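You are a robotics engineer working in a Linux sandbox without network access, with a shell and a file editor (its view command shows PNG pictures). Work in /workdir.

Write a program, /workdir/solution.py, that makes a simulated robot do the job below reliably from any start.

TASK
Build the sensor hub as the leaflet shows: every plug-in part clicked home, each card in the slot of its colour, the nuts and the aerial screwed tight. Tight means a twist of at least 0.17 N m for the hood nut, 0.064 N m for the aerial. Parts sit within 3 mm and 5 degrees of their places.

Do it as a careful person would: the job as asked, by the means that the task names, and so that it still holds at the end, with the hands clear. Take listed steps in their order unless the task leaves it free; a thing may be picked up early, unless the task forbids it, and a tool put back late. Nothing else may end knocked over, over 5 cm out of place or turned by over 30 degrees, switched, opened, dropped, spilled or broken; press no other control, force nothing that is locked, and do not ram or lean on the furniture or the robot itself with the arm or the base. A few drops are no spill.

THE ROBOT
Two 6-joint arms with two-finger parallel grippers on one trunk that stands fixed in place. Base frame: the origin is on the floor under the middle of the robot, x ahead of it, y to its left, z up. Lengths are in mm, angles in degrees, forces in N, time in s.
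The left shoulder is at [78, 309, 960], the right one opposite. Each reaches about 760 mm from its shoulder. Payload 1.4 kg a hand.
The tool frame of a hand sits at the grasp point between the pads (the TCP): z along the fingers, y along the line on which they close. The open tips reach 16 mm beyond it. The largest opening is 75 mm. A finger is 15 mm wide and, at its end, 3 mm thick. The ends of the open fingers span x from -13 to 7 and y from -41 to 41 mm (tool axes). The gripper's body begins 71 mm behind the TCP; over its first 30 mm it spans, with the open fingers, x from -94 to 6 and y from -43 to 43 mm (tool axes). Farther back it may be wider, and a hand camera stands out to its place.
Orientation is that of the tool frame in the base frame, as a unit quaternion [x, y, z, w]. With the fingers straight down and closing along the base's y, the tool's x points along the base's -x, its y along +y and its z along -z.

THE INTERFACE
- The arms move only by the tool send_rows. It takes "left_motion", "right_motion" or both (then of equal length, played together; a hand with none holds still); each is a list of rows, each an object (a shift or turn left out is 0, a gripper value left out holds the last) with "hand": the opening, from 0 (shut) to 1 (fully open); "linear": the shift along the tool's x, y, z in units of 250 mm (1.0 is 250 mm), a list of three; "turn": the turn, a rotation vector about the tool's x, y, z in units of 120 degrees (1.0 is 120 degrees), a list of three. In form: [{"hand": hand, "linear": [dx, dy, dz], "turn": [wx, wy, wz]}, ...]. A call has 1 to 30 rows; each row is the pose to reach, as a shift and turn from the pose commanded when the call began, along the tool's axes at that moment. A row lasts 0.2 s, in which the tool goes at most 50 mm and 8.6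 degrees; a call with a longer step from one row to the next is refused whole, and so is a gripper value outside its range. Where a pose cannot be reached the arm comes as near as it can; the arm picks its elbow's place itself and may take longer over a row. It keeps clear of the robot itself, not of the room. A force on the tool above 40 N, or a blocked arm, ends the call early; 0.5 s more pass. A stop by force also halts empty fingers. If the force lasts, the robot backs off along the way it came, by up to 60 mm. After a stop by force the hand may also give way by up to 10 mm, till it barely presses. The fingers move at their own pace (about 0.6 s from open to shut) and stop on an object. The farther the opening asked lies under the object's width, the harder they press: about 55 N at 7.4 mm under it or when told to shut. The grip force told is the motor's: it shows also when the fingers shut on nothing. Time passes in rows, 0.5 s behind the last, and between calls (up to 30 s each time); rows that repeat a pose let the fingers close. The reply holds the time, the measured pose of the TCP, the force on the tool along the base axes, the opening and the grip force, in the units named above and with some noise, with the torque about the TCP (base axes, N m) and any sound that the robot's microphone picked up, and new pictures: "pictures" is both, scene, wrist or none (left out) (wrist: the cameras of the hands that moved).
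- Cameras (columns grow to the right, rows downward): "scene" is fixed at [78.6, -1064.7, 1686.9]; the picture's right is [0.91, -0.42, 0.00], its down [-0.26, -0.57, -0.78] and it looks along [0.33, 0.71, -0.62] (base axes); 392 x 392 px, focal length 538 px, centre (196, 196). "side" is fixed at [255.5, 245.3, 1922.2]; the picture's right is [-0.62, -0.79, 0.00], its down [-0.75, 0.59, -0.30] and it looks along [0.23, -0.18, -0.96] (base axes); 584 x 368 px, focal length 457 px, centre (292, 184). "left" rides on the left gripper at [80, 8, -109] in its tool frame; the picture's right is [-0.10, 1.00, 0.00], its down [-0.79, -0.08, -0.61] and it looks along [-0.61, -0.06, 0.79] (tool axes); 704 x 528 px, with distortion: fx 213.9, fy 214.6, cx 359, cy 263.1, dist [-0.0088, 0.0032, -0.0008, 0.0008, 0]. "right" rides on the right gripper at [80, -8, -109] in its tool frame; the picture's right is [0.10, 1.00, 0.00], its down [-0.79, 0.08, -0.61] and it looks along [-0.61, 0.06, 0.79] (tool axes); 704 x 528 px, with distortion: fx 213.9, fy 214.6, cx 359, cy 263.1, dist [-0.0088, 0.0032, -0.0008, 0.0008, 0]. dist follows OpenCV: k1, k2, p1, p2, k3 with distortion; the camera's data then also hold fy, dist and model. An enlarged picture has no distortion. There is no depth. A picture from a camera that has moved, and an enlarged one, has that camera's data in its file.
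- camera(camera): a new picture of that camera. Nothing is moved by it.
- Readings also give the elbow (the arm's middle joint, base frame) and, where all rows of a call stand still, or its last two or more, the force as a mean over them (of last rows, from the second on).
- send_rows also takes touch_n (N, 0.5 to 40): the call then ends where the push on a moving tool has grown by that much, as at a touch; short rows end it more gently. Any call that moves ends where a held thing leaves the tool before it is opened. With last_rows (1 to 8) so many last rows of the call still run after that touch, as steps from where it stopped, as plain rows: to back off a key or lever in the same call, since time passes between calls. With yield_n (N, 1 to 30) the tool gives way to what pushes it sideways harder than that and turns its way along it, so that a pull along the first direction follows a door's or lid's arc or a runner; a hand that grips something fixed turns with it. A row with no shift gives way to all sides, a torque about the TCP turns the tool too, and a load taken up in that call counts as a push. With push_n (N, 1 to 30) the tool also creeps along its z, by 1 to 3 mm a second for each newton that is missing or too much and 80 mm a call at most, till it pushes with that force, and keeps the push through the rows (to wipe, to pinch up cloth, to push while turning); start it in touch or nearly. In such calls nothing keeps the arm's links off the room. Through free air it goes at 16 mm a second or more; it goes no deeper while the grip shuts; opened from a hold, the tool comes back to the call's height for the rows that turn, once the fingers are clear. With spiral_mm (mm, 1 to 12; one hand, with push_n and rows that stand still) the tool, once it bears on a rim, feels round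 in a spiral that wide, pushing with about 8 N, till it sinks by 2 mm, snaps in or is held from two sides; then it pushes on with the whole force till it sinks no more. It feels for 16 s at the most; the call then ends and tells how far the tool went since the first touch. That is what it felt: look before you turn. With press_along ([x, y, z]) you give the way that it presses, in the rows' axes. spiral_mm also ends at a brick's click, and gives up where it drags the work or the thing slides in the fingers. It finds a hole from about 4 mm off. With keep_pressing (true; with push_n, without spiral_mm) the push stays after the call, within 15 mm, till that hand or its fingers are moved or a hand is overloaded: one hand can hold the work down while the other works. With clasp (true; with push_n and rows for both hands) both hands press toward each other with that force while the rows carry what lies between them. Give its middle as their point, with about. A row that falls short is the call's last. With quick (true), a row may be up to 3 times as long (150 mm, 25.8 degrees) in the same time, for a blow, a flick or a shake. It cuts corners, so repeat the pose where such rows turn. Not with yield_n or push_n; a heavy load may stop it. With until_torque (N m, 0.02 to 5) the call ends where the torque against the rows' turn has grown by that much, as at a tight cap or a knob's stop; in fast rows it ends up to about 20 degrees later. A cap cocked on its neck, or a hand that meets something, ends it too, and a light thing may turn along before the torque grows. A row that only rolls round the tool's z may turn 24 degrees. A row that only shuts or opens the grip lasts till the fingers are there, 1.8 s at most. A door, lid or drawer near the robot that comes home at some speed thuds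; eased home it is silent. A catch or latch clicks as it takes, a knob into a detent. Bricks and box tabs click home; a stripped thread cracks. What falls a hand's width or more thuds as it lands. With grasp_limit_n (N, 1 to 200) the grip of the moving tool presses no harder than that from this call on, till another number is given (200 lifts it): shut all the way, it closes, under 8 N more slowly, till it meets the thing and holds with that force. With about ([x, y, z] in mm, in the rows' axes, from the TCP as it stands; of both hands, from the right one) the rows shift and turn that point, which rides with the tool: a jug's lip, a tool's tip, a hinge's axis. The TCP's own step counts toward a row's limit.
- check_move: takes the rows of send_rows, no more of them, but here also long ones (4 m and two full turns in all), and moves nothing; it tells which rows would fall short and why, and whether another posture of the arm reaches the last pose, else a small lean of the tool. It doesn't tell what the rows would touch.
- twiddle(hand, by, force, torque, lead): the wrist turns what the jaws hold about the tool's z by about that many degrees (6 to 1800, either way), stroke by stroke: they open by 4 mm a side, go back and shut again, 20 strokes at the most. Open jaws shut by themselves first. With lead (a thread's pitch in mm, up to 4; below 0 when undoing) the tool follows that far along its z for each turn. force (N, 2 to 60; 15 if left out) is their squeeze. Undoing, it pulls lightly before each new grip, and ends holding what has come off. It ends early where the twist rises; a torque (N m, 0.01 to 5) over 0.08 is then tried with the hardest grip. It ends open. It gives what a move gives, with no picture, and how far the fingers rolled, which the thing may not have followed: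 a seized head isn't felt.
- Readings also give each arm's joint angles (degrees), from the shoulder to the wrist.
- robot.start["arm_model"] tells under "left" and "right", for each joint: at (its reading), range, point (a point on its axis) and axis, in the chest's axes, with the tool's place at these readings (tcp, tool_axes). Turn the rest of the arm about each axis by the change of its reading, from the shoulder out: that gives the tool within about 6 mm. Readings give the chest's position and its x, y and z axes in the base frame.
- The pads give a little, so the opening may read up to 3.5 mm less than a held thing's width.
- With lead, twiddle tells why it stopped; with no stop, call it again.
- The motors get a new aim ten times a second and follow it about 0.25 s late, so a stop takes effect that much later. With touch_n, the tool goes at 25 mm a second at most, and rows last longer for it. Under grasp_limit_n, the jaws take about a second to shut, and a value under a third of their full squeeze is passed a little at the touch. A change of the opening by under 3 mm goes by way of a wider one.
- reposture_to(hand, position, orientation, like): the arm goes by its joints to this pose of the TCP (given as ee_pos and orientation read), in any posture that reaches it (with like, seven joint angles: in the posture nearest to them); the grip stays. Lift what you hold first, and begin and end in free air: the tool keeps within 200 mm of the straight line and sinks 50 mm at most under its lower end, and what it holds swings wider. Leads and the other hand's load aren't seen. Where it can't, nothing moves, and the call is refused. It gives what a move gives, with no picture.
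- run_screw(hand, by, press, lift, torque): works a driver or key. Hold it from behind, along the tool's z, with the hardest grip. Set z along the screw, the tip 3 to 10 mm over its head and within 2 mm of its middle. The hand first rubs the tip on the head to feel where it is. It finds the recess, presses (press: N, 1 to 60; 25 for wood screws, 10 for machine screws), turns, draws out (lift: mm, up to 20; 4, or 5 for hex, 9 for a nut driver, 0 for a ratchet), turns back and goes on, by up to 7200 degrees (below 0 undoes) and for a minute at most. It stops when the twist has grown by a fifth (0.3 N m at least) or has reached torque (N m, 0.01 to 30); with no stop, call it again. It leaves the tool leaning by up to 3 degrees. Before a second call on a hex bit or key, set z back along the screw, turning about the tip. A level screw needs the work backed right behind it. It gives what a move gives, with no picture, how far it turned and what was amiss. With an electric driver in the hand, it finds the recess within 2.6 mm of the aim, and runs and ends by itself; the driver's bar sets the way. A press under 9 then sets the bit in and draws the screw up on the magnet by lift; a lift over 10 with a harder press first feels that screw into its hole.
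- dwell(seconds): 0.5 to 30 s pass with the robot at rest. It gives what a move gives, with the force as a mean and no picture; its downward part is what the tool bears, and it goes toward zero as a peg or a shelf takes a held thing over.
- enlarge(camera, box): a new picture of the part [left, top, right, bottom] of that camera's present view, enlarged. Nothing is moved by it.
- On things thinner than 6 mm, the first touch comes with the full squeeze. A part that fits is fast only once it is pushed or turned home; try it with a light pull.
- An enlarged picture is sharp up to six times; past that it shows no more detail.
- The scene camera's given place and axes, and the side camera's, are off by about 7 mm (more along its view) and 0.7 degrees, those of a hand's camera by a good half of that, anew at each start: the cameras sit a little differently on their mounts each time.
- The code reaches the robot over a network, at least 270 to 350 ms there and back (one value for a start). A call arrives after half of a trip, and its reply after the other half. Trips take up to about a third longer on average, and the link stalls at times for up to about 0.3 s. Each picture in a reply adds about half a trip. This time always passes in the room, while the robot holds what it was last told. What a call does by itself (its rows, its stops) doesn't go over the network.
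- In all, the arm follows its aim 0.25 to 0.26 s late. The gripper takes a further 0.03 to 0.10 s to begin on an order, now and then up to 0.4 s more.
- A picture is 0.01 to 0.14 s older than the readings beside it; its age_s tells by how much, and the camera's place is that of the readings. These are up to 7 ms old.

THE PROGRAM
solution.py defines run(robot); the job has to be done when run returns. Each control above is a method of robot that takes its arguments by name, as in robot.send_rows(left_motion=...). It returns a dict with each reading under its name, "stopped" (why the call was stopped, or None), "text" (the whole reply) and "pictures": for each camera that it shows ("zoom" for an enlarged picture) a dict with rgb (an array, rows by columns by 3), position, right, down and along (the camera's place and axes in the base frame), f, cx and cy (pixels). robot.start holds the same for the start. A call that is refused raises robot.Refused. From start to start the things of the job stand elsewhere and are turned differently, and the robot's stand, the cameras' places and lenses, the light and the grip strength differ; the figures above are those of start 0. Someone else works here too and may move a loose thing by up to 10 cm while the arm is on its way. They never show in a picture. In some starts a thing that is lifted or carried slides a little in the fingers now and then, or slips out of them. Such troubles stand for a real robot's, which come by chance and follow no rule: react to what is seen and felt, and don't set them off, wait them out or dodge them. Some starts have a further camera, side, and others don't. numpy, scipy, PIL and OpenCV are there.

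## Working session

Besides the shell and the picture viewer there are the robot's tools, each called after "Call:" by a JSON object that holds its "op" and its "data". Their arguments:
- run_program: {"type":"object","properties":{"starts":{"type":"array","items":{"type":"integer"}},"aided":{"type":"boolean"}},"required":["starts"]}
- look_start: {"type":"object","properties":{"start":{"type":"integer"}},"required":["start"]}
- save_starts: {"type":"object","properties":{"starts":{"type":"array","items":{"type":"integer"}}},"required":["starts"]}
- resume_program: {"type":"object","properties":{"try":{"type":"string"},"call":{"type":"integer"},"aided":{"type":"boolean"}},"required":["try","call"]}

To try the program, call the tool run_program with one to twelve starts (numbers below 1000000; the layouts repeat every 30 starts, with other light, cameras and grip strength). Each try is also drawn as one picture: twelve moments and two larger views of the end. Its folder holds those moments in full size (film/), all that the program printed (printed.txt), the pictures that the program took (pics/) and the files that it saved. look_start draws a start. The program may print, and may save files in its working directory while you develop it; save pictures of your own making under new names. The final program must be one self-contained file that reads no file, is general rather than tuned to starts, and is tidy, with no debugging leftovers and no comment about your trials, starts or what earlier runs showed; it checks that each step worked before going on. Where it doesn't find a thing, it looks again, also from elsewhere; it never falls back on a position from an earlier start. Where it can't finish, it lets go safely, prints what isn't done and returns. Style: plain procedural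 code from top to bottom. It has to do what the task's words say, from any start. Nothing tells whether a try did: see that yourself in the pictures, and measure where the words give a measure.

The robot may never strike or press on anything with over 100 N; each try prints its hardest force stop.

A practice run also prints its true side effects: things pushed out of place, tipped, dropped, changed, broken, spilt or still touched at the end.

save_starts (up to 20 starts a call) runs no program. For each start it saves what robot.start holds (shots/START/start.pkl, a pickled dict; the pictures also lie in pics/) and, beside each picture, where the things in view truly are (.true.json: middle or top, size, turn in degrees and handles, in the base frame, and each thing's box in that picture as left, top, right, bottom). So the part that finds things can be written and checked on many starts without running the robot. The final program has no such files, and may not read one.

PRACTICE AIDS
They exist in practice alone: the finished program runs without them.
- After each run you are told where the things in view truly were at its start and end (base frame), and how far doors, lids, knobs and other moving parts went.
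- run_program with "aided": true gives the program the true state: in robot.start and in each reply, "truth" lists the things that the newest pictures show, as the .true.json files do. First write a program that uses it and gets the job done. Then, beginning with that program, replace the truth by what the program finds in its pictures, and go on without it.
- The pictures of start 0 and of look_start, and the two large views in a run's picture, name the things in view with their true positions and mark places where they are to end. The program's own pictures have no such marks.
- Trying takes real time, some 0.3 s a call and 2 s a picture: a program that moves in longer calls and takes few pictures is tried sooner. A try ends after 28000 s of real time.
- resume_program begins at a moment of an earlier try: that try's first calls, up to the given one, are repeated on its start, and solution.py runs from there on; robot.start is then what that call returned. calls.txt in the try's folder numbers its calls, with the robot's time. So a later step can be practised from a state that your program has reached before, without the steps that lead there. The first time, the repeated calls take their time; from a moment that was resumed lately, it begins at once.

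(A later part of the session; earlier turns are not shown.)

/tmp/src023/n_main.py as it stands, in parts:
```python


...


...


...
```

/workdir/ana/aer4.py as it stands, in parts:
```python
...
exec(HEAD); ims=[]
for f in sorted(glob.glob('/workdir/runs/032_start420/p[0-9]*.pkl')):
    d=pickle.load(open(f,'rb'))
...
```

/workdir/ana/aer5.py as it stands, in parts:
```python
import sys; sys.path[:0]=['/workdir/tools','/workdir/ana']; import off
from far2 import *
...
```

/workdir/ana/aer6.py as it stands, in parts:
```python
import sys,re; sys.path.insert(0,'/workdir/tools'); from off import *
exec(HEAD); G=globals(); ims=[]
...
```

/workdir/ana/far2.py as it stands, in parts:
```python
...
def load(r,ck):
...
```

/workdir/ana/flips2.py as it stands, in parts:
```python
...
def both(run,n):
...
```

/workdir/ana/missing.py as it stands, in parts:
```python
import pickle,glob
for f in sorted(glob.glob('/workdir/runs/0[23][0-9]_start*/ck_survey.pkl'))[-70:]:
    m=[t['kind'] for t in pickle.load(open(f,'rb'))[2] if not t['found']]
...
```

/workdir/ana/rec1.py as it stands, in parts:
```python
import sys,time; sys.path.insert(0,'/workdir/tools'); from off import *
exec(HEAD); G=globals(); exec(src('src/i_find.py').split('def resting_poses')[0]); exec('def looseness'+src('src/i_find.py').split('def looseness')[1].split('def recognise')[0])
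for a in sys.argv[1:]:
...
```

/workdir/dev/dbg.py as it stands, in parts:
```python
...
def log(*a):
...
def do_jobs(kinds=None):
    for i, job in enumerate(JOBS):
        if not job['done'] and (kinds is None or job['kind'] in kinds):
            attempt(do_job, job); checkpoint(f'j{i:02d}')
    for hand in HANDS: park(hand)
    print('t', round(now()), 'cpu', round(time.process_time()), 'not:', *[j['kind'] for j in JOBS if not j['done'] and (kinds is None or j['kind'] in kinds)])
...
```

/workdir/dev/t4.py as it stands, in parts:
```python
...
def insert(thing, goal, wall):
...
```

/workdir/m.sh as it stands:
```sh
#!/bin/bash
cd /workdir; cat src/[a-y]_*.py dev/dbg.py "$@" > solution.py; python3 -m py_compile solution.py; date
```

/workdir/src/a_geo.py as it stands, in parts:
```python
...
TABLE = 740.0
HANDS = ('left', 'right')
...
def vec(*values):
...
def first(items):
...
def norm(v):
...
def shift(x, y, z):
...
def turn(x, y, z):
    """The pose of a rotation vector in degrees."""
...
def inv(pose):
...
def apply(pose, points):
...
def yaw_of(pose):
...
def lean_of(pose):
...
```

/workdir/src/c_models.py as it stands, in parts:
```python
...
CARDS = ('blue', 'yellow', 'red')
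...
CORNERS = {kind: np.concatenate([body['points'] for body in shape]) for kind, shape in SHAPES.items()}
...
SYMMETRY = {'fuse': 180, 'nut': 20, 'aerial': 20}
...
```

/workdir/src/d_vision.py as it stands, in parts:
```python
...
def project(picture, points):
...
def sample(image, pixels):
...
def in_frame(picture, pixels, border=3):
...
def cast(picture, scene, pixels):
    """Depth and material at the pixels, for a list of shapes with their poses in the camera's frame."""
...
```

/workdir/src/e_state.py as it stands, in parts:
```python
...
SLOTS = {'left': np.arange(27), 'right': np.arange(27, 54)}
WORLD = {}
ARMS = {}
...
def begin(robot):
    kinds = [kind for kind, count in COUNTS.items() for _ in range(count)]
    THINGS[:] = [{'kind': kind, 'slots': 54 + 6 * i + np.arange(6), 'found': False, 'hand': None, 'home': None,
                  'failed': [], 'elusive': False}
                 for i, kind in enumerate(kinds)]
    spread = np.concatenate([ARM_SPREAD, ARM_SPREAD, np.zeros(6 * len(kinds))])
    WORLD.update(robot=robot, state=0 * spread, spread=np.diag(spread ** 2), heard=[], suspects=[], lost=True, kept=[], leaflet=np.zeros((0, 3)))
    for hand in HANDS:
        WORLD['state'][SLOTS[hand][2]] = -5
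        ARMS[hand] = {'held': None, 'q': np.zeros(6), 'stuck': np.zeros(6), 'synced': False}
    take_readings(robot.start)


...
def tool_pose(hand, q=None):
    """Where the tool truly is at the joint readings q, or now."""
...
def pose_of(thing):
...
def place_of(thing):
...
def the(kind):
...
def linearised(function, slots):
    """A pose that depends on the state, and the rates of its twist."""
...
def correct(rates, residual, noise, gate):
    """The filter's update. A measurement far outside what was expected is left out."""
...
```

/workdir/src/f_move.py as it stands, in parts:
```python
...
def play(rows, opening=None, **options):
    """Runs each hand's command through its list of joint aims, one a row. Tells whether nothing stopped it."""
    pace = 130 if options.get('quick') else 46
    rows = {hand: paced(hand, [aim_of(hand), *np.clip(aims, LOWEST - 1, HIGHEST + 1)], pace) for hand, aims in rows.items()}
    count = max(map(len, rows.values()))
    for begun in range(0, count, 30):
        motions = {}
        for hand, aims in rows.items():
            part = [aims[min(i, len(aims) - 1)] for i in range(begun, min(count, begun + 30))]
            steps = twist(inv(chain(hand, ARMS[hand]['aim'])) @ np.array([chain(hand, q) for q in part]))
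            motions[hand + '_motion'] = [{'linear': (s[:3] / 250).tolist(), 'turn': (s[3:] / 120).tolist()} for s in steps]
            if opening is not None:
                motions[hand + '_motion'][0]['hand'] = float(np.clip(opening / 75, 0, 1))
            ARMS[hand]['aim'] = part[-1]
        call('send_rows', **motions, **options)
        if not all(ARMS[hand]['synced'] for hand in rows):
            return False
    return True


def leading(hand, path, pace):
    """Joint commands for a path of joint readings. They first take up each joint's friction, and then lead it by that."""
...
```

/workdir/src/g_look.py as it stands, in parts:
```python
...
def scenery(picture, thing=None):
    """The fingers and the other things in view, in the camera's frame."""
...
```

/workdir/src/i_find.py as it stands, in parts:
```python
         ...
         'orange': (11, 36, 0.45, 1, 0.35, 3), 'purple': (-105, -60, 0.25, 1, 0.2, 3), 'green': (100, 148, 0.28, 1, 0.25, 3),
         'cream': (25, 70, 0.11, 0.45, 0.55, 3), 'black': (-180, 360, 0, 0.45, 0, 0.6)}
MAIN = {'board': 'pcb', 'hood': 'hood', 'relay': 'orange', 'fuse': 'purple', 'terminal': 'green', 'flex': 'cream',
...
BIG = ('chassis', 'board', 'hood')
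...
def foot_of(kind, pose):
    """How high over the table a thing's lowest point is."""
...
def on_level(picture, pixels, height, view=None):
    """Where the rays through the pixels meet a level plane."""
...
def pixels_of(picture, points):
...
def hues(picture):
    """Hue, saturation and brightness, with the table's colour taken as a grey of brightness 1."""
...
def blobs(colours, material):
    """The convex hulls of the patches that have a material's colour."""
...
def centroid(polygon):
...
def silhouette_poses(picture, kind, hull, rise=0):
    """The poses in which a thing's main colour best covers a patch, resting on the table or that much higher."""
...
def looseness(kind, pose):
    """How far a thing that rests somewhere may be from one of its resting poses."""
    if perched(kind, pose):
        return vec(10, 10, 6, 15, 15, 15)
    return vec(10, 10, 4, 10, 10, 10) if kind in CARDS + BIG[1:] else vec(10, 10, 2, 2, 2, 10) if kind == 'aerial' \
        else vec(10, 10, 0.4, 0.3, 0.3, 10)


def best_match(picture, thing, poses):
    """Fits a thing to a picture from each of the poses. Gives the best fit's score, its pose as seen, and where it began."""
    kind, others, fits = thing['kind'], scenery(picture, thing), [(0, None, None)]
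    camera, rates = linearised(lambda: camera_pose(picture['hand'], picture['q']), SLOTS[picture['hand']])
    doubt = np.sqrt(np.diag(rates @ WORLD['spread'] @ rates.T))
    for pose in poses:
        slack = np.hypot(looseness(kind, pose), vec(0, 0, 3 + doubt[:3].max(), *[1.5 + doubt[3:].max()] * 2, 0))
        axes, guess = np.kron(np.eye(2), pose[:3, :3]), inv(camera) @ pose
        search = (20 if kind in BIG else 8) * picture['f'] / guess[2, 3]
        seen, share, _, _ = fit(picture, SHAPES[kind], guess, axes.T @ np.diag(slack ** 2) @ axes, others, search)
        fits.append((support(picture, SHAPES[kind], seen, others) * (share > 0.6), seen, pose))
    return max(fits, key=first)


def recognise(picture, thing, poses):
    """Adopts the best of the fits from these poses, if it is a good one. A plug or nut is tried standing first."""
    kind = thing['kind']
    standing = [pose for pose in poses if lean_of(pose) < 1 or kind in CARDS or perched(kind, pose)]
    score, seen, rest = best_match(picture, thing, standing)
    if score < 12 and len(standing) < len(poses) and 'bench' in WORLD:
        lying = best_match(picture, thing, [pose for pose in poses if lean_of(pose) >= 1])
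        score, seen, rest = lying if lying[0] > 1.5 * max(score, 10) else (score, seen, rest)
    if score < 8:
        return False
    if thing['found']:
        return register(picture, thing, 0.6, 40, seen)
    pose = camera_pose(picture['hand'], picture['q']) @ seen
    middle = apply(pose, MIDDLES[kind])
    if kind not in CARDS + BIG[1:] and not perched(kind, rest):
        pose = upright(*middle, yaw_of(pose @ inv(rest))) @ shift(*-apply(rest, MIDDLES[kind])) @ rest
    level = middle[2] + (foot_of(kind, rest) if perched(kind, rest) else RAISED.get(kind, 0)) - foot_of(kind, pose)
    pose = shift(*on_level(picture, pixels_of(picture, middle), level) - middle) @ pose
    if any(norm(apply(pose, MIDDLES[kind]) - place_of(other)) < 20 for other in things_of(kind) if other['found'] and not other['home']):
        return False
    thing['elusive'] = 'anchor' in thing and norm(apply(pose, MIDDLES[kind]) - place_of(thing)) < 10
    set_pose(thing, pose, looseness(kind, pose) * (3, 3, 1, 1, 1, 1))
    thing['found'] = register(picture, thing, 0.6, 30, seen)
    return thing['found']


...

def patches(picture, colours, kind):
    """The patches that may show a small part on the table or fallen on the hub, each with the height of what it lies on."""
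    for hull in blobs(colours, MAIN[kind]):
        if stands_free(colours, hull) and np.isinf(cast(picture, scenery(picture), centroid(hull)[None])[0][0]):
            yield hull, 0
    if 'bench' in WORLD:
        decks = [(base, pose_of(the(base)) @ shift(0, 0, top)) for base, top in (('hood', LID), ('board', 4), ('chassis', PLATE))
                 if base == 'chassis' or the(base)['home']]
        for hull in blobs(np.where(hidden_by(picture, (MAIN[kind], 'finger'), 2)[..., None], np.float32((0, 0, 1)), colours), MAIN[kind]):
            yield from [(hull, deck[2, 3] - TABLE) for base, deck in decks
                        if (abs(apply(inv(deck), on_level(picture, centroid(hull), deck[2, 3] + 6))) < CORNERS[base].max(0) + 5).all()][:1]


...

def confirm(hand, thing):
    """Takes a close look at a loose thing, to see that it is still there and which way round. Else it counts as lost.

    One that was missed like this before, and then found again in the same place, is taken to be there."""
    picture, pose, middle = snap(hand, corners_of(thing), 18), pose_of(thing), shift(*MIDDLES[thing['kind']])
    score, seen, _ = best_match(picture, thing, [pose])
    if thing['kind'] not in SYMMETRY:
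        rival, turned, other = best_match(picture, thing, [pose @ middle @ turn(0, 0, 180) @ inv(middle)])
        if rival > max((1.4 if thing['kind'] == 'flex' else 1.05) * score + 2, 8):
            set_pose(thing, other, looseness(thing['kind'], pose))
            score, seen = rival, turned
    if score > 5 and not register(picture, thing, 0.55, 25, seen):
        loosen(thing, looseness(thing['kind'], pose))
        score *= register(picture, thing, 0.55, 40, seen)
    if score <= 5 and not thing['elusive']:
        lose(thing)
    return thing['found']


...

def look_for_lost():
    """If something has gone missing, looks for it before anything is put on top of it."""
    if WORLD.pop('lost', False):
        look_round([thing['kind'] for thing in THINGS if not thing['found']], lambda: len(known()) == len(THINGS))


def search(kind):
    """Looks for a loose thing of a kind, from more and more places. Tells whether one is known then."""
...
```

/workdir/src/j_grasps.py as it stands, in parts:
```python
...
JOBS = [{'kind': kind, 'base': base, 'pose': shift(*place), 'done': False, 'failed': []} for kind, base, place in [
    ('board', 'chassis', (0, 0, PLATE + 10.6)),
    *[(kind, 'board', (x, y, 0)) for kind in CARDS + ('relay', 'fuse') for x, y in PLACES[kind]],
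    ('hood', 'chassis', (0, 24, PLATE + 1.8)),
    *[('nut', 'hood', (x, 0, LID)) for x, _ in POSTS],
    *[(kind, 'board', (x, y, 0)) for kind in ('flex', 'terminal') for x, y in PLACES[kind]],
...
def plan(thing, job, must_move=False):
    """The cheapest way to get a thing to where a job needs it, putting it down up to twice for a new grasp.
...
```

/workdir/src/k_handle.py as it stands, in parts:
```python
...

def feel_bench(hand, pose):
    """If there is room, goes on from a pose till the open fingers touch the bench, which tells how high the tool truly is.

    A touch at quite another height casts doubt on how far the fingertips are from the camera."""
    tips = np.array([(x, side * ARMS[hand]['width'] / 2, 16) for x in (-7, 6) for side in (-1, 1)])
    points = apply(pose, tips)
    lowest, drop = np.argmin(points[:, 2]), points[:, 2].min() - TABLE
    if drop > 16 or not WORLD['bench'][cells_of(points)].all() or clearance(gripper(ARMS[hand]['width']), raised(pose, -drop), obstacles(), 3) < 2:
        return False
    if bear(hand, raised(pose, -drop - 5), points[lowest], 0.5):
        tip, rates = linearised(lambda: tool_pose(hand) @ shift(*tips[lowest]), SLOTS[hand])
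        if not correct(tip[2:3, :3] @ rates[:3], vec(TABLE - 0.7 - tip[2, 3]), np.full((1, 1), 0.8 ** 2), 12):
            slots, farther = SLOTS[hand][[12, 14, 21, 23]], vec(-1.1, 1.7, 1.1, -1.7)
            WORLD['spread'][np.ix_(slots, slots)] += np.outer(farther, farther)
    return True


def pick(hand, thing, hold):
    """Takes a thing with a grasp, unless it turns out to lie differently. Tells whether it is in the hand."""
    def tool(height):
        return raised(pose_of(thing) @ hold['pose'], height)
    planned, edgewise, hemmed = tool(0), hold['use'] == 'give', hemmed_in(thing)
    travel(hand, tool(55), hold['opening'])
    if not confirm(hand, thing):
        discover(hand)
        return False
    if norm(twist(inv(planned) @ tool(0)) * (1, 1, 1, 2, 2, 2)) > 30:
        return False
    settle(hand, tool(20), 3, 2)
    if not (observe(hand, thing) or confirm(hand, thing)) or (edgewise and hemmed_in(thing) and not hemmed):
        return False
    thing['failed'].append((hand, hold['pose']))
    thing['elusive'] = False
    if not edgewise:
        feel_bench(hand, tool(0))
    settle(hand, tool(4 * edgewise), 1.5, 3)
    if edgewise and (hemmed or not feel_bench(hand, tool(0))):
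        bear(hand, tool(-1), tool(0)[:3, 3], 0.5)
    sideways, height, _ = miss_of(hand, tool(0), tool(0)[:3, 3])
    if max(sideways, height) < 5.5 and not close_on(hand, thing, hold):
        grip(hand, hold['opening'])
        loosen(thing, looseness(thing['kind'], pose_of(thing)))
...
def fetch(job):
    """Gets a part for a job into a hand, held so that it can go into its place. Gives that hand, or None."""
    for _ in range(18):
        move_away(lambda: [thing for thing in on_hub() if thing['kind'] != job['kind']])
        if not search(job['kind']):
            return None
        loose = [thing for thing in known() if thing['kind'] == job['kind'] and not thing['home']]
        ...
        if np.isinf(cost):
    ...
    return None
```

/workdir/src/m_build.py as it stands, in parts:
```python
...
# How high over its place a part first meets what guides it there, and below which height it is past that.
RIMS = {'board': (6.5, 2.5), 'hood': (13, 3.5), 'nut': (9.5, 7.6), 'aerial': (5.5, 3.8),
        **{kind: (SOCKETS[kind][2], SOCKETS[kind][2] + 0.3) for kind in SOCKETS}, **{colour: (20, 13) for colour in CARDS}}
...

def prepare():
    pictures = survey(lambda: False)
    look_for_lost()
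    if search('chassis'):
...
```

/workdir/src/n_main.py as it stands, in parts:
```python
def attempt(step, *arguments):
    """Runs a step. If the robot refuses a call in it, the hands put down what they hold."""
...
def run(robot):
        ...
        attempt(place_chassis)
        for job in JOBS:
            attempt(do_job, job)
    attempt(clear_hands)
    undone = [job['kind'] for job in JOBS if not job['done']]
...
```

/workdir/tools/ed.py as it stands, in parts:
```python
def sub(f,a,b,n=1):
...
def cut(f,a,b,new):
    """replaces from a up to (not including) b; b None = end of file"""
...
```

View /workdir/runs/032_start429/film.png

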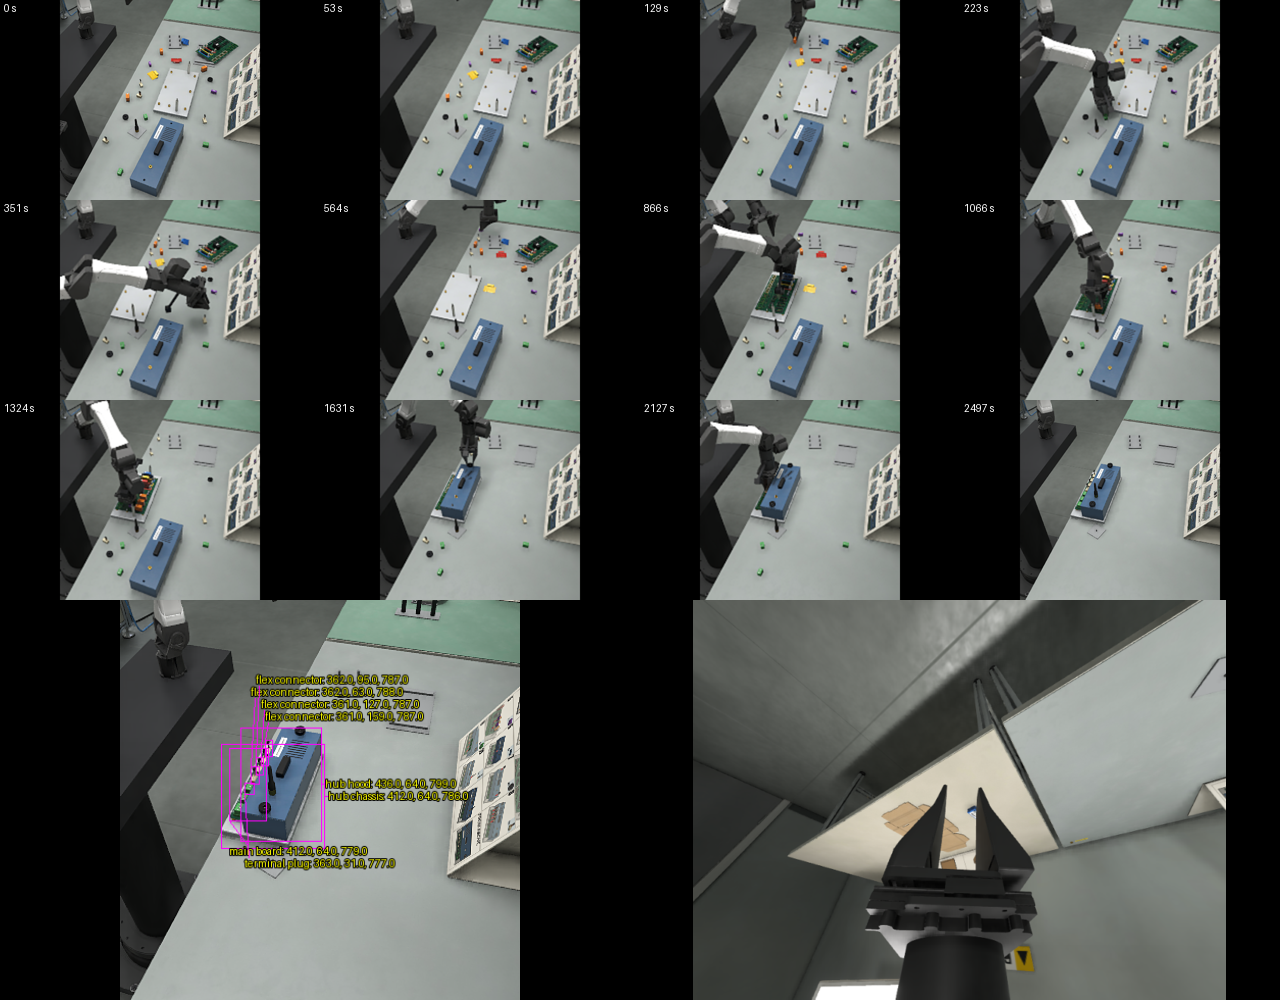

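```bash
cd /workdir && export OMP_NUM_THREADS=1 OPENBLAS_NUM_THREADS=1 && cp -r src src_032 && cat > /tmp/e1.py <<'E'
exec(open('tools/ed.py').read())
sub('src/m_build.py',"'aerial': (5.5, 3.8)","'aerial': (6.5, 5.8)")
sub('src/m_build.py',"""    look_for_lost()
    if search('chassis'):""","""    look_for_lost()
    search('aerial')
    if search('chassis'):""")
sub('src/m_build.py',"def prepare():\n",'def prepare():\n    """Finds the things and maps the bench. The aerial stands tall, so it has to be known before the hands go low."""\n')
sub('src/i_find.py',"""'cream': (25, 70, 0.11, 0.45, 0.55, 3), ""","""'cream': (25, 70, 0.11, 0.45, 0.55, 3), 'collar': (26, 60, 0.35, 1, 0.22, 3), """)
sub('src/i_find.py','''def patches(picture, colours, kind):
    """The patches that may show a small part on the table or fallen on the hub, each with the height of what it lies on."""
''','''def over_collars(picture, colours):
    """The outlines that the aerial's black stem would have over brass-coloured spots, where the picture is dark there."""
    stem = CORNERS['aerial'][CORNERS['aerial'][:, 2] > 10]
    for hull in blobs(colours, 'collar'):
        foot = on_level(picture, centroid(hull), TABLE + 6) - (0, 0, 3)
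        if ((sample(colours, pixels_of(picture, foot + np.outer((18, 24, 30, 36), (0, 0, 1)))[None])[..., 2] < 0.42).all()
                and np.isinf(cast(picture, scenery(picture), centroid(hull)[None])[0][0])
                and 8 < np.ptp(on_level(picture, hull, TABLE + 6), axis=0).max() < 35):
            yield cv2.convexHull(pixels_of(picture, foot + stem).astype(np.float32))[:, 0]


def patches(picture, colours, kind):
    """The patches that may show a small part on the table or fallen on the hub, each with the height of what it lies on."""
    if kind == 'aerial':
        yield from ((hull, 0) for hull in over_collars(picture, colours))
''')
sub('src/i_find.py','''A plug or nut is tried standing first."""''','''A small part is tried standing upright first."""''')
sub('src/i_find.py',"""    if score < 12 and len(standing) < len(poses) and 'bench' in WORLD:
""","""    if kind == 'aerial':
        poses = poses + [pose @ turn(0, 0, yaw) @ turn(0, 13, 0) for pose in standing[:1] for yaw in range(0, 360, 45)]
    if (score < 12 or kind == 'aerial') and len(standing) < len(poses) and 'bench' in WORLD:
""")
cut('src/i_find.py',"    return vec(10, 10, 4, 10, 10, 10) if kind in CARDS + BIG[1:]","\n\ndef best_match","""    if kind == 'aerial':
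        return vec(10, 10, 3, 6, 6, 10) if 5 < lean_of(pose) < 45 else vec(10, 10, 2, 2, 2, 10)
    return vec(10, 10, 4, 10, 10, 10) if kind in CARDS + BIG[1:] else vec(10, 10, 0.4, 0.3, 0.3, 10)
""")
sub('src/i_find.py','''def confirm(hand, thing):''','''def dazzles(picture, thing):
    """Whether glare whitens part of a card, so that its two sides look alike."""
    pixels = pixels_of(picture, apply(pose_of(thing), np.array(list(itertools.product([0], range(-20, 21, 5), range(10, 29, 3))))))
    return thing['kind'] in CARDS and (sample(picture['rgb'], pixels[None]).min(-1) > 190).mean() > 0.15


def confirm(hand, thing):''')
sub('src/i_find.py',"    if thing['kind'] not in SYMMETRY:\n        rival","    if thing['kind'] not in SYMMETRY and not dazzles(picture, thing):\n        rival")
sub('src/k_handle.py',"""* (1, 1, 1, 2, 2, 2)) > 30:
        return False
""","""* (1, 1, 1, 2, 2, 2)) > 30:
        thing['surprises'] += 1
        thing['failed'] += [(hand, hold['pose'])] * (thing['surprises'] - 2)
        return False
""")
sub('src/k_handle.py',"    thing['elusive'] = False\n","    thing.update(elusive=False, surprises=0)\n")
sub('src/e_state.py',"'elusive': False}","'elusive': False, 'surprises': 0}")
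sub('src/k_handle.py',"""    A touch at quite another height casts doubt on how far the fingertips are from the camera.\"\"\"
    tips""","""    Tells whether there was room.\"\"\"
    tips""")
cut('src/k_handle.py',"        tip, rates = linearised(lambda: tool_pose(hand) @ shift(*tips[lowest])","    return True\n\n\ndef pick","        note_touch(hand, tips[lowest])\n")
sub('src/k_handle.py',"def feel_bench(hand, pose):",'''def note_touch(hand, point):
    """Corrects an arm's errors by the touch of a point of its tool on the bench.

    A touch at quite another height casts doubt on how far the fingertips are from the camera; a second one elsewhere is believed."""
    def agrees():
        tip, rates = linearised(lambda: tool_pose(hand) @ shift(*point), SLOTS[hand])
        return correct(tip[2:3, :3] @ rates[:3], vec(TABLE - 0.7 - tip[2, 3]), np.full((1, 1), 0.8 ** 2), 12)
    here = tool_pose(hand)[:3, 3]
    again = norm(ARMS[hand].pop('odd touch', here) - here) > 80
    if not agrees():
        slots, farther = SLOTS[hand][[12, 14, 21, 23]], vec(-1.1, 1.7, 1.1, -1.7) * (3 if again else 1)
        WORLD['spread'][np.ix_(slots, slots)] += np.outer(farther, farther)
        if not (again and agrees()):
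            ARMS[hand]['odd touch'] = here


def feel_bench(hand, pose):''')
E
cat tools/ed.py; python3 /tmp/e1.py && diff src_032/k_handle.py src/k_handle.py | head -60; sed -n '/^def looseness/,/^def best_match/p' src/i_find.py; sed -n '/^def bear/,/^def /p' src/f_move.py
```

```text
def sub(f,a,b,n=1):
    f='/workdir/'+f; s=open(f).read(); assert a in s,(f,a); open(f,'w').write(s.replace(a,b) if n==0 else s.replace(a,b,n))
def cut(f,a,b,new):
    """replaces from a up to (not including) b; b None = end of file"""
    f='/workdir/'+f; s=open(f).read(); i=s.index(a); j=len(s) if b is None else s.index(b,i+1); open(f,'w').write(s[:i]+new+s[j:])
67a68,83
> def note_touch(hand, point):
>     """Corrects an arm's errors by the touch of a point of its tool on the bench.
> 
>     A touch at quite another height casts doubt on how far the fingertips are from the camera; a second one elsewhere is believed."""
>     def agrees():
>         tip, rates = linearised(lambda: tool_pose(hand) @ shift(*point), SLOTS[hand])
>         return correct(tip[2:3, :3] @ rates[:3], vec(TABLE - 0.7 - tip[2, 3]), np.full((1, 1), 0.8 ** 2), 12)
>     here = tool_pose(hand)[:3, 3]
>     again = norm(ARMS[hand].pop('odd touch', here) - here) > 80
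>     if not agrees():
>         slots, farther = SLOTS[hand][[12, 14, 21, 23]], vec(-1.1, 1.7, 1.1, -1.7) * (3 if again else 1)
>         WORLD['spread'][np.ix_(slots, slots)] += np.outer(farther, farther)
>         if not (again and agrees()):
>             ARMS[hand]['odd touch'] = here
> 
> 
71c87
<     A touch at quite another height casts doubt on how far the fingertips are from the camera."""
---
>     Tells whether there was room."""
78,81c94
<         tip, rates = linearised(lambda: tool_pose(hand) @ shift(*tips[lowest]), SLOTS[hand])
<         if not correct(tip[2:3, :3] @ rates[:3], vec(TABLE - 0.7 - tip[2, 3]), np.full((1, 1), 0.8 ** 2), 12):
<             slots, farther = SLOTS[hand][[12, 14, 21, 23]], vec(-1.1, 1.7, 1.1, -1.7)
<             WORLD['spread'][np.ix_(slots, slots)] += np.outer(farther, farther)
---
>         note_touch(hand, tips[lowest])
94a108,109
>         thing['surprises'] += 1
>         thing['failed'] += [(hand, hold['pose'])] * (thing['surprises'] - 2)
100c115
<     thing['elusive'] = False
---
>     thing.update(elusive=False, surprises=0)
def looseness(kind, pose):
    """How far a thing that rests somewhere may be from one of its resting poses."""
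    if perched(kind, pose):
        return vec(10, 10, 6, 15, 15, 15)
    if kind == 'aerial':
        return vec(10, 10, 3, 6, 6, 10) if 5 < lean_of(pose) < 45 else vec(10, 10, 2, 2, 2, 10)
    return vec(10, 10, 4, 10, 10, 10) if kind in CARDS + BIG[1:] else vec(10, 10, 0.4, 0.3, 0.3, 10)


def best_match(picture, thing, poses):
def bear(hand, pose, point, force, arc=0.0):
    """Goes down to a pose and bears on whatever holds the tool back with up to that force.

    It goes the first bit of the way by the shoulder alone, whose arc is truer than a line of all joints."""
    q, rates = ARMS[hand]['q'], levers(hand, point)
    aims = leading(hand, [q - SHOULDER * arc / rates[1, 2]] * (arc > 0) + [joints_for(hand, pose)], 4)
    return play({hand: aims + paced(hand, [aims[-1], aims[-1] - force * yielding(hand, point)[:, 2]], 5)})


def grip(hand, opening, **options):
```

```bash
cd /workdir && export OMP_NUM_THREADS=1 OPENBLAS_NUM_THREADS=1 && cat > ana/aer8.py <<'E'
import sys; sys.path[:0]=['/workdir/tools','/workdir/ana']; import off
from far2 import *
for dd in sorted(glob.glob('/workdir/runs/03[02]_start*'))+['/workdir/runs/029_start300']:
    r=dd[14:].replace('start',''); load(r,'survey'); A=the('aerial'); N=pickle.load(open(dd+'/ck_survey.pkl','rb'))[3]
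    true=place_of(A) if A['found'] else vec(525,-371,780); A['found']=False; hit=[];fa=[];blk=0
    for f in sorted(glob.glob(dd+'/p[0-9]*.pkl')):
        d=pickle.load(open(f,'rb'))
        if d['n']>N: break
        if abs(d['f']-364)>8: continue
        d=off.load(f[:-4]); c=hues(d)
        for h in HANDS: ARMS[h]['q'],ARMS[h]['width']=d['arms'][h]
        for h in over_collars(d,c):
            p=on_level(d,centroid(h),TABLE+44)
            if p[0]<WORLD['back'] and in_frame(d,h).all():
                ps=silhouette_poses(d,'aerial',h); e=norm((ps[0][:3,3]-true)[:2]) if ps else 99
                (hit if e<30 else fa).append(round(e) if e<30 else (d['n'],*map(int,p[:2])))
    print(r,'hits',hit,'false',fa)
E
python3 ana/aer8.py
```

```text
030_20 hits [2, 7, 5] false []
030_21 hits [5, 6] false []
030_22 hits [3] false []
030_23 hits [2, 7, 5] false []
030_24 hits [2, 4, 2, 2] false []
030_25 hits [3, 13, 9, 5, 5] false []
030_26 hits [3, 6, 1] false []
030_27 hits [3, 4, 4] false []
030_28 hits [2, 0, 3, 1] false []
030_29 hits [5] false []
030_392 hits [3, 7, 3, 2] false []
030_404 hits [1, 10, 6, 3] false []
032_420 hits [9, 6, 6] false []
032_421 hits [5, 3] false []
032_422 hits [4, 9, 6, 3] false []
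032_423 hits [4, 3, 5] false []
032_424 hits [1] false []
032_425 hits [4, 5] false []
032_426 hits [1, 7, 8] false []
032_427 hits [3] false []
032_428 hits [3, 3, 1] false []
032_429 hits [1, 3, 7, 8, 5, 2] false []
032_430 hits [4, 4, 4] false []
032_431 hits [3, 9, 10] false []
029_300 hits [17, 5, 5] false []
```

```bash
cd /workdir && export OMP_NUM_THREADS=1 OPENBLAS_NUM_THREADS=1 && cat > ana/aer9.py <<'E'
import sys,re; sys.path[:0]=['/workdir/tools','/workdir/ana']; import off
from far2 import *
dd='/workdir/runs/032_start420'
for wide,close in ((894,895),(1031,1032),(1081,1082),(990,989),(891,892)):
    load('032_420','end'); A=the('aerial'); A['found']=False
    try: d=off.load(f'{dd}/p{wide:04d}')
    except Exception as e: print(wide,'none'); continue
    c=hues(d)
    for h in HANDS: ARMS[h]['q'],ARMS[h]['width']=d['arms'][h]
    print(wide,round(d['f']),end=' ')
    for h in over_collars(d,c):
        ps=silhouette_poses(d,'aerial',h); print(ps[0][:3,3],end=' ')
        ok=recognise(off.load(f'{dd}/p{close:04d}'),A,ps); print(ok,pose_of(A)[:3,3],round(lean_of(pose_of(A))),pose_of(A)[:3,2]*100,end=' ')
        if ok:
            A.update(surprises=0); p=plan(A,JOBS[-1]); print(round(p[0],1),p[1],p[2]['use'],p[3] is not None,end=''); break
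    print()
res=[]
for dd in sorted(glob.glob('/workdir/runs/03[012]_start*')):
    for l in open(dd+'/log.txt'):
        if m:=re.match(r'\[(\d+)\].*confirm -> (blue|yellow|red) True',l):
            try: d=off.load(f'{dd}/p{int(m[1]):04d}')
            except: continue
            if d['fits']:
                px=project(d,apply(d['fits'][0]['guess'],np.array(list(itertools.product([0], range(-20, 21, 5), range(10, 29, 3))))))
                res.append((round(float((sample(d['rgb'],px[None]).min(-1)>190).mean()),2),dd[14:],int(m[1])))
print(len(res),sorted(res)[-14:])
E
python3 ana/aer9.py
```

```text
894 361 [ 522.7 -371.3  743. ] False [ 516.1 -373.   743. ] 0 [  0.   0. 100.] 
1031 361 [ 519.4 -373.9  743. ] True [ 523.3 -371.3  744.1] 16 [-26.9  -5.7  96.1] -0.0 right fit False
1081 361 [ 518.7 -373.5  743. ] True [ 523.9 -372.7  744.4] 16 [-27.4  -6.   96. ] -0.0 right fit False
990 361 
891 361 
208 [(0.17, '030_start29', 175), (0.19, '032_start429', 245), (0.21, '032_start428', 253), (0.24, '030_start20', 54), (0.24, '032_start423', 228), (0.25, '030_start28', 267), (0.27, '032_start427', 232), (0.29, '032_start423', 291), (0.32, '030_start22', 189), (0.32, '032_start423', 295), (0.32, '032_start423', 303), (0.32, '032_start430', 371), (0.33, '032_start423', 307), (0.4, '032_start423', 299)]
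```

```bash
cd /workdir && export OMP_NUM_THREADS=1 OPENBLAS_NUM_THREADS=1 && sed -n '/^def card/,/^$/p' src/c_models.py | cut -c1-220; python3 - <<'E'
import sys; sys.path.insert(0,'ana'); sys.argv=['x']
from flips2 import *
for r,n in [('030_start29', 175), ('032_start429', 245), ('032_start428', 253), ('030_start20', 54), ('032_start423', 228), ('030_start28', 267), ('032_start427', 232), ('030_start22', 189),  ('032_start430', 371),('032_start423',293)]:
    g=pickle.load(open(f'runs/{r}/p{n:04d}.pkl','rb'))['fits'][0]['guess']
    print(r,both(r,n),'eye x',inv(g)[0,3].round())
E
```

```text
def card_shape(colour):
    return [box((-0.7, 0.7), (-28, 28), (5, 34), colour), box((-0.7, 0.7), (-28, 6.7), (0, 5), colour),
            box((-0.7, 0.7), (9.3, 28), (0, 5), colour), box((-6, 6), (-16, 16), (34, 44), colour, 1),
            box((0.7, 1.7), (-11, -1), (14.5, 24.5), 'black'), box((0.7, 1.7), (5, 15), (16.5, 21.5), 'black'),
            rod(0, -10, (44, 44.1), 5.5, 'white')]

030_start29 175y 201(0.86,1)/129(0.64,1) eye x -189.0
032_start429 245y 196(0.92,1)/121(0.66,1) eye x -191.0
032_start428 253b 214(0.94,2)/140(0.68,2) eye x -126.0
030_start20 54b 137(0.87,1)/66(0.62,1) eye x -185.0
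032_start423 228b 133(0.90,5)/97(0.72,5) eye x -192.0
030_start28 267b 129(0.88,1)/56(0.62,1) eye x -186.0
032_start427 232y 210(0.85,3)/145(0.63,3) eye x -187.0
030_start22 189y 209(0.89,2)/145(0.67,2) eye x -177.0
032_start430 371r 185(0.87,1)/108(0.66,1) eye x -130.0
032_start423 293b 198(0.73,0)/171(0.84,0) eye x 191.0
```

```bash
cd /workdir && export OMP_NUM_THREADS=1 OPENBLAS_NUM_THREADS=1 && cat > /tmp/e2.py <<'E'
exec(open('tools/ed.py').read())
sub('src/i_find.py',"    if thing['kind'] not in SYMMETRY and not dazzles(picture, thing):\n        rival","    if thing['kind'] not in SYMMETRY:\n        rival")
sub('src/i_find.py',"(1.4 if thing['kind'] == 'flex' else 1.05)","(1.4 if thing['kind'] == 'flex' or dazzles(picture, thing) else 1.05)")
sub('src/k_handle.py',"    for _ in range(18):\n        move_away","    for _ in range(26):\n        move_away")
E
python3 /tmp/e2.py; cat mk.sh; (./mk.sh 0 1 3 7) 2>&1 | tail -12 | cut -c1-200
```

```text
#!/bin/bash
# mk.sh [layouts...] : mock on layouts
cd /workdir; export OMP_NUM_THREADS=1 OPENBLAS_NUM_THREADS=1
S=(024_60 025_181 025_212 025_183 025_214 025_245 023_126 023_127 025_218 025_249 025_190 025_221 025_252 023_73 024_74 025_195 025_256 023_77 024_168 024_169)
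L="$@"; [ -z "$L" ] && L=$(seq 0 19); mkdir -p /tmp/mk
for l in $L; do echo "$l ${S[$l]}"; done | xargs -P2 -L1 bash -c 'python3 ana/mock.py $MF $1 > /tmp/mk/$0.txt 2>&1'
for l in $L; do echo -n "L$l "; tail -n ${T:-1} /tmp/mk/$l.txt | sed -E 's/terminal/T/g; s/relay/R/g; s/flex/X/g; s/fuse/U/g; s/0[0-9]+_start//; s/ calls [0-9]+ pics [0-9]+//' ; done
L0 60 cpu 30 time 1767 R:lf0/28 > U:rf0/10 > X:lf0/12 > T:rf0/14 > T:lf0/14 > nut:rf0/24 > DRAG[569.  39.]-90>[404.  20.]-90(0.1) red:lc10/12 > board:lf44/39 > board:lf20/39 blue:lg8/56 H36/12 yellow:
L1 181 cpu 32 time 1616 U:lf0/10 > U:lf0/10 > T:lf0/14 > nut:rf0/24 > DRAG[480.  99.]-91>[396. 100.]-100(1.6) board:lf1/39 blue:lg1/56 H43/32 WAYyellowFalse DRAWyellowFalse NOT:yellow red:lg1/56 H36/3
L3 183 cpu 36 time 1799 R:rf0/15 > U:lf0/10 > X:rf0/12 > T:lf0/14 > nut:rf0/24 > DRAG[540.  -8.]-89>[412.   0.]-90(0.0) board:lc59/40 > board:lf7/39 blue:lr10/19 > blue:lg0/56 H36/12 yellow:lg19/56 H3
L7 127 cpu 32 time 1667 X:rf0/12 > T:lf0/14 > DRAG[480.  42.]-90>[404.  20.]-90(0.1) nut:lr36/24 > board:lf27/39 > board:lf0/39 blue:lg3/56 H36/12 yellow:lg2/56 H28/32 red:lc20/33 > red:lg0/56 H20/12 
```

```bash
cd /workdir && export OMP_NUM_THREADS=1 OPENBLAS_NUM_THREADS=1 && (./mk.sh) 2>&1 | awk '{s=$1" "$2" t"$6; for(i=7;i<=NF;i++) if($i ~ /NOT|WAY|DRAW|Error|HIT|hit/) s=s" "$i; print s}'; python3 tools/ev.py 025_181 | head -6 | cut -c1-250; python3 tools/ev.py 032_421 | head -6| cut -c1-250; cat > /tmp/y.py <<'E'
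import sys; sys.path[:0]=['/workdir/tools','/workdir/ana']
from far2 import *
for r in ('025_181','032_421'):
    load(r,'survey'); print(r,[(c,place_of(the(c)),round(lean_of(pose_of(the(c)))),round(yaw_of(pose_of(the(c)))),round(foot_of(c,pose_of(the(c))),1)) for c in CARDS])
E
python3 /tmp/y.py
```

```text
L0 60 t1767 NOT:X(unseen)
L1 181 t1616 WAYyellowFalse DRAWyellowFalse NOT:yellow
L2 212 t1662
L3 183 t1799
L4 214 t1660
L5 245 t1746
L6 126 t1806
L7 127 t1667
L8 218 t1709
L9 249 t1870
L10 190 t1770 NOT:X(unseen)
L11 221 t1672
L12 252 t1693
L13 73 t1728
L14 74 t1774 NOT:X(unseen)
L15 195 t1717
L16 256 t1616
L17 77 t1772
L18 168 t1768
L19 169 t1911
025_start181 surveyed@51 fuse:lf0 lose(fuse)@57!57 fuse:lf0 > terminal:lf0 > nut:rf0 > DRAG [421.4 94.3] DRAG [421.4 94.4] fuse:lf0 > DRAG [418.4 96.1] DRAG [416.5 96.7] DRAG [414.8 97.1] 
  [202] t382 BOARD board:lf1 e!228[1.5 0.9 6.8 0.3 E 
  [241] t452 BLUE blue:lg1 H e!276[19.6 -16.7 -1.7 e!285[18.6 -16.6 -1.9 e!294[15.4 -14.3 -0.9 e!303[12.4 -11.5 -1.5 e!312[16.1 -14.7 -2.2 e!321[12.8 -12.4 -1.3 e!330[11. -11.4 -0.9 e!339[12.7 -12.9 -0.2 > lose(blue)@349 blue:lg27 H lineup!378 > blue
  [470] t925 YELLOW lose(yellow)@470 yellow:lc24 > <left@485> lose(yellow)@487 yellow:lc12 > yellow:rg1 H e!543[-3. -3.2 22.8 > lose(yellow)@554 yellow:rg14 H E P 
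  [602] t1197 RED red:lg1
032_start421 surveyed@53 fuse:lf0 > fuse:lf0 > terminal:lf0 > nut:rf0 > DRAG [427.1 94.2] DRAG [423.4 95.5]  board✓ 
  [184] t377 BLUE blue:lg1 H E P 
  [226] t465 YELLOW yellow:lc10 > yellow:lg1 H E P 
  [284] t580 RED red:lg0 H E P  relay✓ 
  [349] t716 RELAY relay:lf10 lose(relay)@352!353 relay:lf10 E P  relay✓  fuse✓ 
  [430] t885 FUSE fuse:lf0 <left@440> lose(fuse)@440 lineup!442 fuse:lf0 P  hood✓ 
025_181 [('blue', array([346.8, 596.9, 744.2]), 80, 168, np.float64(-0.3)), ('yellow', array([257.2, 516.7, 763. ]), 167, 79, np.float64(-2.0)), ('red', array([405.4, 340.1, 744.4]), 82, -55, np.float64(-0.1))]
032_421 [('blue', array([350.7, 595.2, 744.7]), 80, 168, np.float64(0.2)), ('yellow', array([275.1, 517.8, 749.6]), 91, 174, np.float64(2.9)), ('red', array([408.2, 338.5, 744.2]), 81, -55, np.float64(-0.1))]
```

```bash
cd /workdir && python3 ana/aer7.py nut 45 | tr ' ' '\n' | grep '>' | sed -E 's/.*\/t([0-9.]+)\/h[^>]*>/\1 /' | python3 -c "
import sys,re
T=[];F=[]
for l in sys.stdin:
    t,r=l.split(); m=re.match(r'(-?[\d.]+)a([\d.]+)([TF])(r.*)?',r); (T if m[3]=='T' else F).append((float(m[1]),float(m[2]),m[4]))
print('T',sorted(h for h,a,r in T)); print('came off',[x for x in T if x[2] and float(x[2][1:])>4]); print('F',sorted((h,a) for h,a,r in F))"; python3 tools/ev.py 032 | grep -v -E "^032|423|420" | grep -E "lose|!" | cut -c1-210 | head -60
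```

```text
T [4.4, 5.0, 5.0, 5.1, 5.3, 5.3, 5.4, 5.4, 5.4, 5.4, 5.4, 5.4, 5.5, 5.5, 5.5, 5.5, 5.6, 5.6, 5.6, 5.6, 5.6, 5.6, 5.6, 5.6, 5.6, 5.6, 5.6, 5.7, 5.7, 5.7, 5.7, 5.7, 5.7, 5.7, 5.7, 5.7, 5.7, 5.8, 5.8, 5.8, 5.8, 5.9, 5.9, 6.0, 6.0, 6.0, 6.0, 6.0, 6.0, 6.1, 6.1, 6.1, 6.1, 6.1, 6.1, 6.1, 6.1, 6.2, 6.2, 6.2, 6.2, 6.3, 6.3, 6.4, 6.5, 6.5, 6.5, 6.5, 6.6, 6.6]
came off []
F [(9.4, 2.2), (9.9, 2.2)]
  [240] t492 BLUE blue:lg7 H e!278[-2.8 1. 19.5 E P 
  [292] t591 YELLOW yellow:lg1 H e!330[-4. 3.2 18.7 E P 
  [344] t688 RED red:lg1 H e!381[-1.8 -0.6 19.5  E P  relay✓  relay✓ 
  [790] t1627 FLEX flex:rf10 e!811[-9. -13.6 4.4 E  flex✓ 
  [870] t1811 FLEX flex:rr57!873 flex:rr57 > lose(flex)@885 flex:rf0  terminal✓  terminal✓ 
  [987] t2064 AERIAL aerial:rf7 lose(aerial)@989!990 **NOTDONE**
  [349] t716 RELAY relay:lf10 lose(relay)@352!353 relay:lf10 E P  relay✓  fuse✓ 
  [430] t885 FUSE fuse:lf0 <left@440> lose(fuse)@440 lineup!442 fuse:lf0 P  hood✓ 
  [964] t2091 AERIAL aerial:rf1 > aerial:lf4 {tug2.7h6.0} e!1005[2.2 0.2 4.6 2.7 {tug2.8h10.3} e!1019[-0.6 1.7 10.1 0 {tug3.9h10.3} e!1039[0.7 0.9 9.3 {tug3.1h10.6} e!1053[0.6 1.1 9.8 {tug3.2h9.3} e!1073[1.7 1.
  [483] t979 NUT nut:lf0 {tug4.0h5.5} e!510[2. -0.9 9.4 {tug3.1h10.5} e!524[2.1 -0.7 9.9 {tug3.4h6.1} E {rise0.7} <tq@599> S 
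  [768] t1574 FLEX flex:rf0 e!784[-0.7 1.3 5.6 P 
  [835] t1728 TERMINAL terminal:rf0 e!853[-1.1 1.7 7.8 P  terminal✓  terminal✓ 
  [150] t282 BOARD board:lc59 > lose(board)@165 board:lf10 e!191[0.4 1.2 8.9 0. E 
  [202] t410 BLUE blue:lr10 > lose(blue)@215 blue:lg1!226 blue:lc0!228 blue:lc10!230 blue:lc10 > blue:lg1!255 blue:lc10 > blue:lg8!281 blue:lc0!289 blue:lc0!291 blue:lf37!293 blue:lc0!295 blue:lf37!297 blue:lc0
  [307] t623 YELLOW yellow:lg19!316 yellow:lc0 > yellow:lg1 H E P 
  [564] t1163 NUT nut:rr43 > <left@575> lose(nut)@575 nut:lr36 > nut:lf0 {tug3.0h5.8} E {rise0.2} <tq@674> S 
  [791] t1655 FLEX flex:rf28 E p!813 e!825[-0.8 -4.3 4.6 - E P 
  [844] t1792 FLEX flex:rf10 e!862[-0.8 -0.4 4.9 e!873[-1.4 -1.4 4.8 P  flex✓ 
  [708] t1493 FLEX flex:rr20 > lose(flex)@721 flex:rf28 P <pop@742>  terminal✓  terminal✓ 
  [226] t453 BLUE blue:lc52 lose(blue)@229!231 blue:lc48 > blue:lg0 H E P 
  [170] t357 BLUE blue:lg7!175 blue:lc0 > blue:lg1 H E P 
  [441] t939 FUSE fuse:rf43 e!459[-2.8 -2.9 3.9 P 
  [468] t1013 HOOD hood:rf20 e!500[-0.3 3. 13.2 e!511[-2.3 2.1 10.4 e!532[-1.4 3. 12.8 E 
  [753] t1601 FLEX flex:rf0 e!770[-0.6 1. 4.7 P  flex✓ 
  [845] t1814 TERMINAL terminal:rf0 e!862[-0.7 2.3 6.4 P  terminal✓ 
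  [896] t1933 TERMINAL terminal:rf0 > terminal:rf0 e!929[-2.9 -1.5 5. -0 P 
  [200] t374 BOARD yellow:lg1 > red:lg0 > fuse:lf0 > board:lr59 > lose(board)@302 board:lf1 e!333[1.1 2.5 7.1 e!344[0.6 2.1 6.7 0.7 e!365[1.5 2.2 6.9 E 
  [378] t732 BLUE blue:lc20 lose(blue)@381!383 blue:lc20 > blue:lg1 H e!438[-0.5 0.3 16.4 E P 
  [667] t1327 HOOD hood:rf26!674 hood:rf28 e!700[-2.9 2.5 10.8 E 
  [1013] t2048 FLEX flex:rr66 > lose(flex)@1027 flex:rf0 E P  terminal✓  terminal✓ 
  [229] t452 BLUE blue:lr57(w0.2/33.5)!238 blue:rr57 lose(blue)@241!243 blue:rc57 > blue:rg10 H e!296[-1.6 1.2 19.5 e!307[1.8 3.1 20.4 E P  yellow✓ 
  [516] t1061 HOOD hood:rf20 e!549[-1.7 2.3 10.8 E 
  [835] t1736 FLEX flex:rr48 lose(flex)@837!838 flex:rr48 > lose(flex)@854 flex:rr52 > lose(flex)@873 flex:rf0 P 
  [101] t179 BOARD board:lf20 e!130[1.8 4. 8.2 e!141[0.7 -0.2 2.5 E 
  [302] t616 RELAY relay:lf28 e!321[2.6 2. 7. E P 
  [425] t894 HOOD hood:rf27 lose(hood)@436!436 hood:rf20 E 
```

```bash
cd /workdir && export OMP_NUM_THREADS=1 OPENBLAS_NUM_THREADS=1 && cat > /tmp/e3.py <<'E'
exec(open('tools/ed.py').read())
sub('src/n_main.py',"""        for job in JOBS:
            attempt(do_job, job)
""","""        hood = [job['kind'] for job in JOBS].index('hood')
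        # A step that has failed gets a second turn: before the hood covers its place, or at the end.
        for job in 2 * JOBS[:hood] + 2 * JOBS[hood:]:
            if not job['done']:
                attempt(do_job, job)
""")
sub('dev/dbg.py',"    for i, job in enumerate(JOBS):\n        if not job['done'] and (kinds","    for i, job in 2 * list(enumerate(JOBS))[:9] + 2 * list(enumerate(JOBS))[9:]:\n        if not job['done'] and (kinds")
E
python3 /tmp/e3.py; sed -i 's/3500/3200/' dev/t15.py; ./m.sh dev/t15.py; python3 ana/drydbg.py 2>&1 | tail -5 | cut -c1-300; df -h /workdir | tail -1
```

```text
t 1083 cpu 25 not:
/dev/vda        252G  4.5G   77G   6% /
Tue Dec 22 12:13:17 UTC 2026
```

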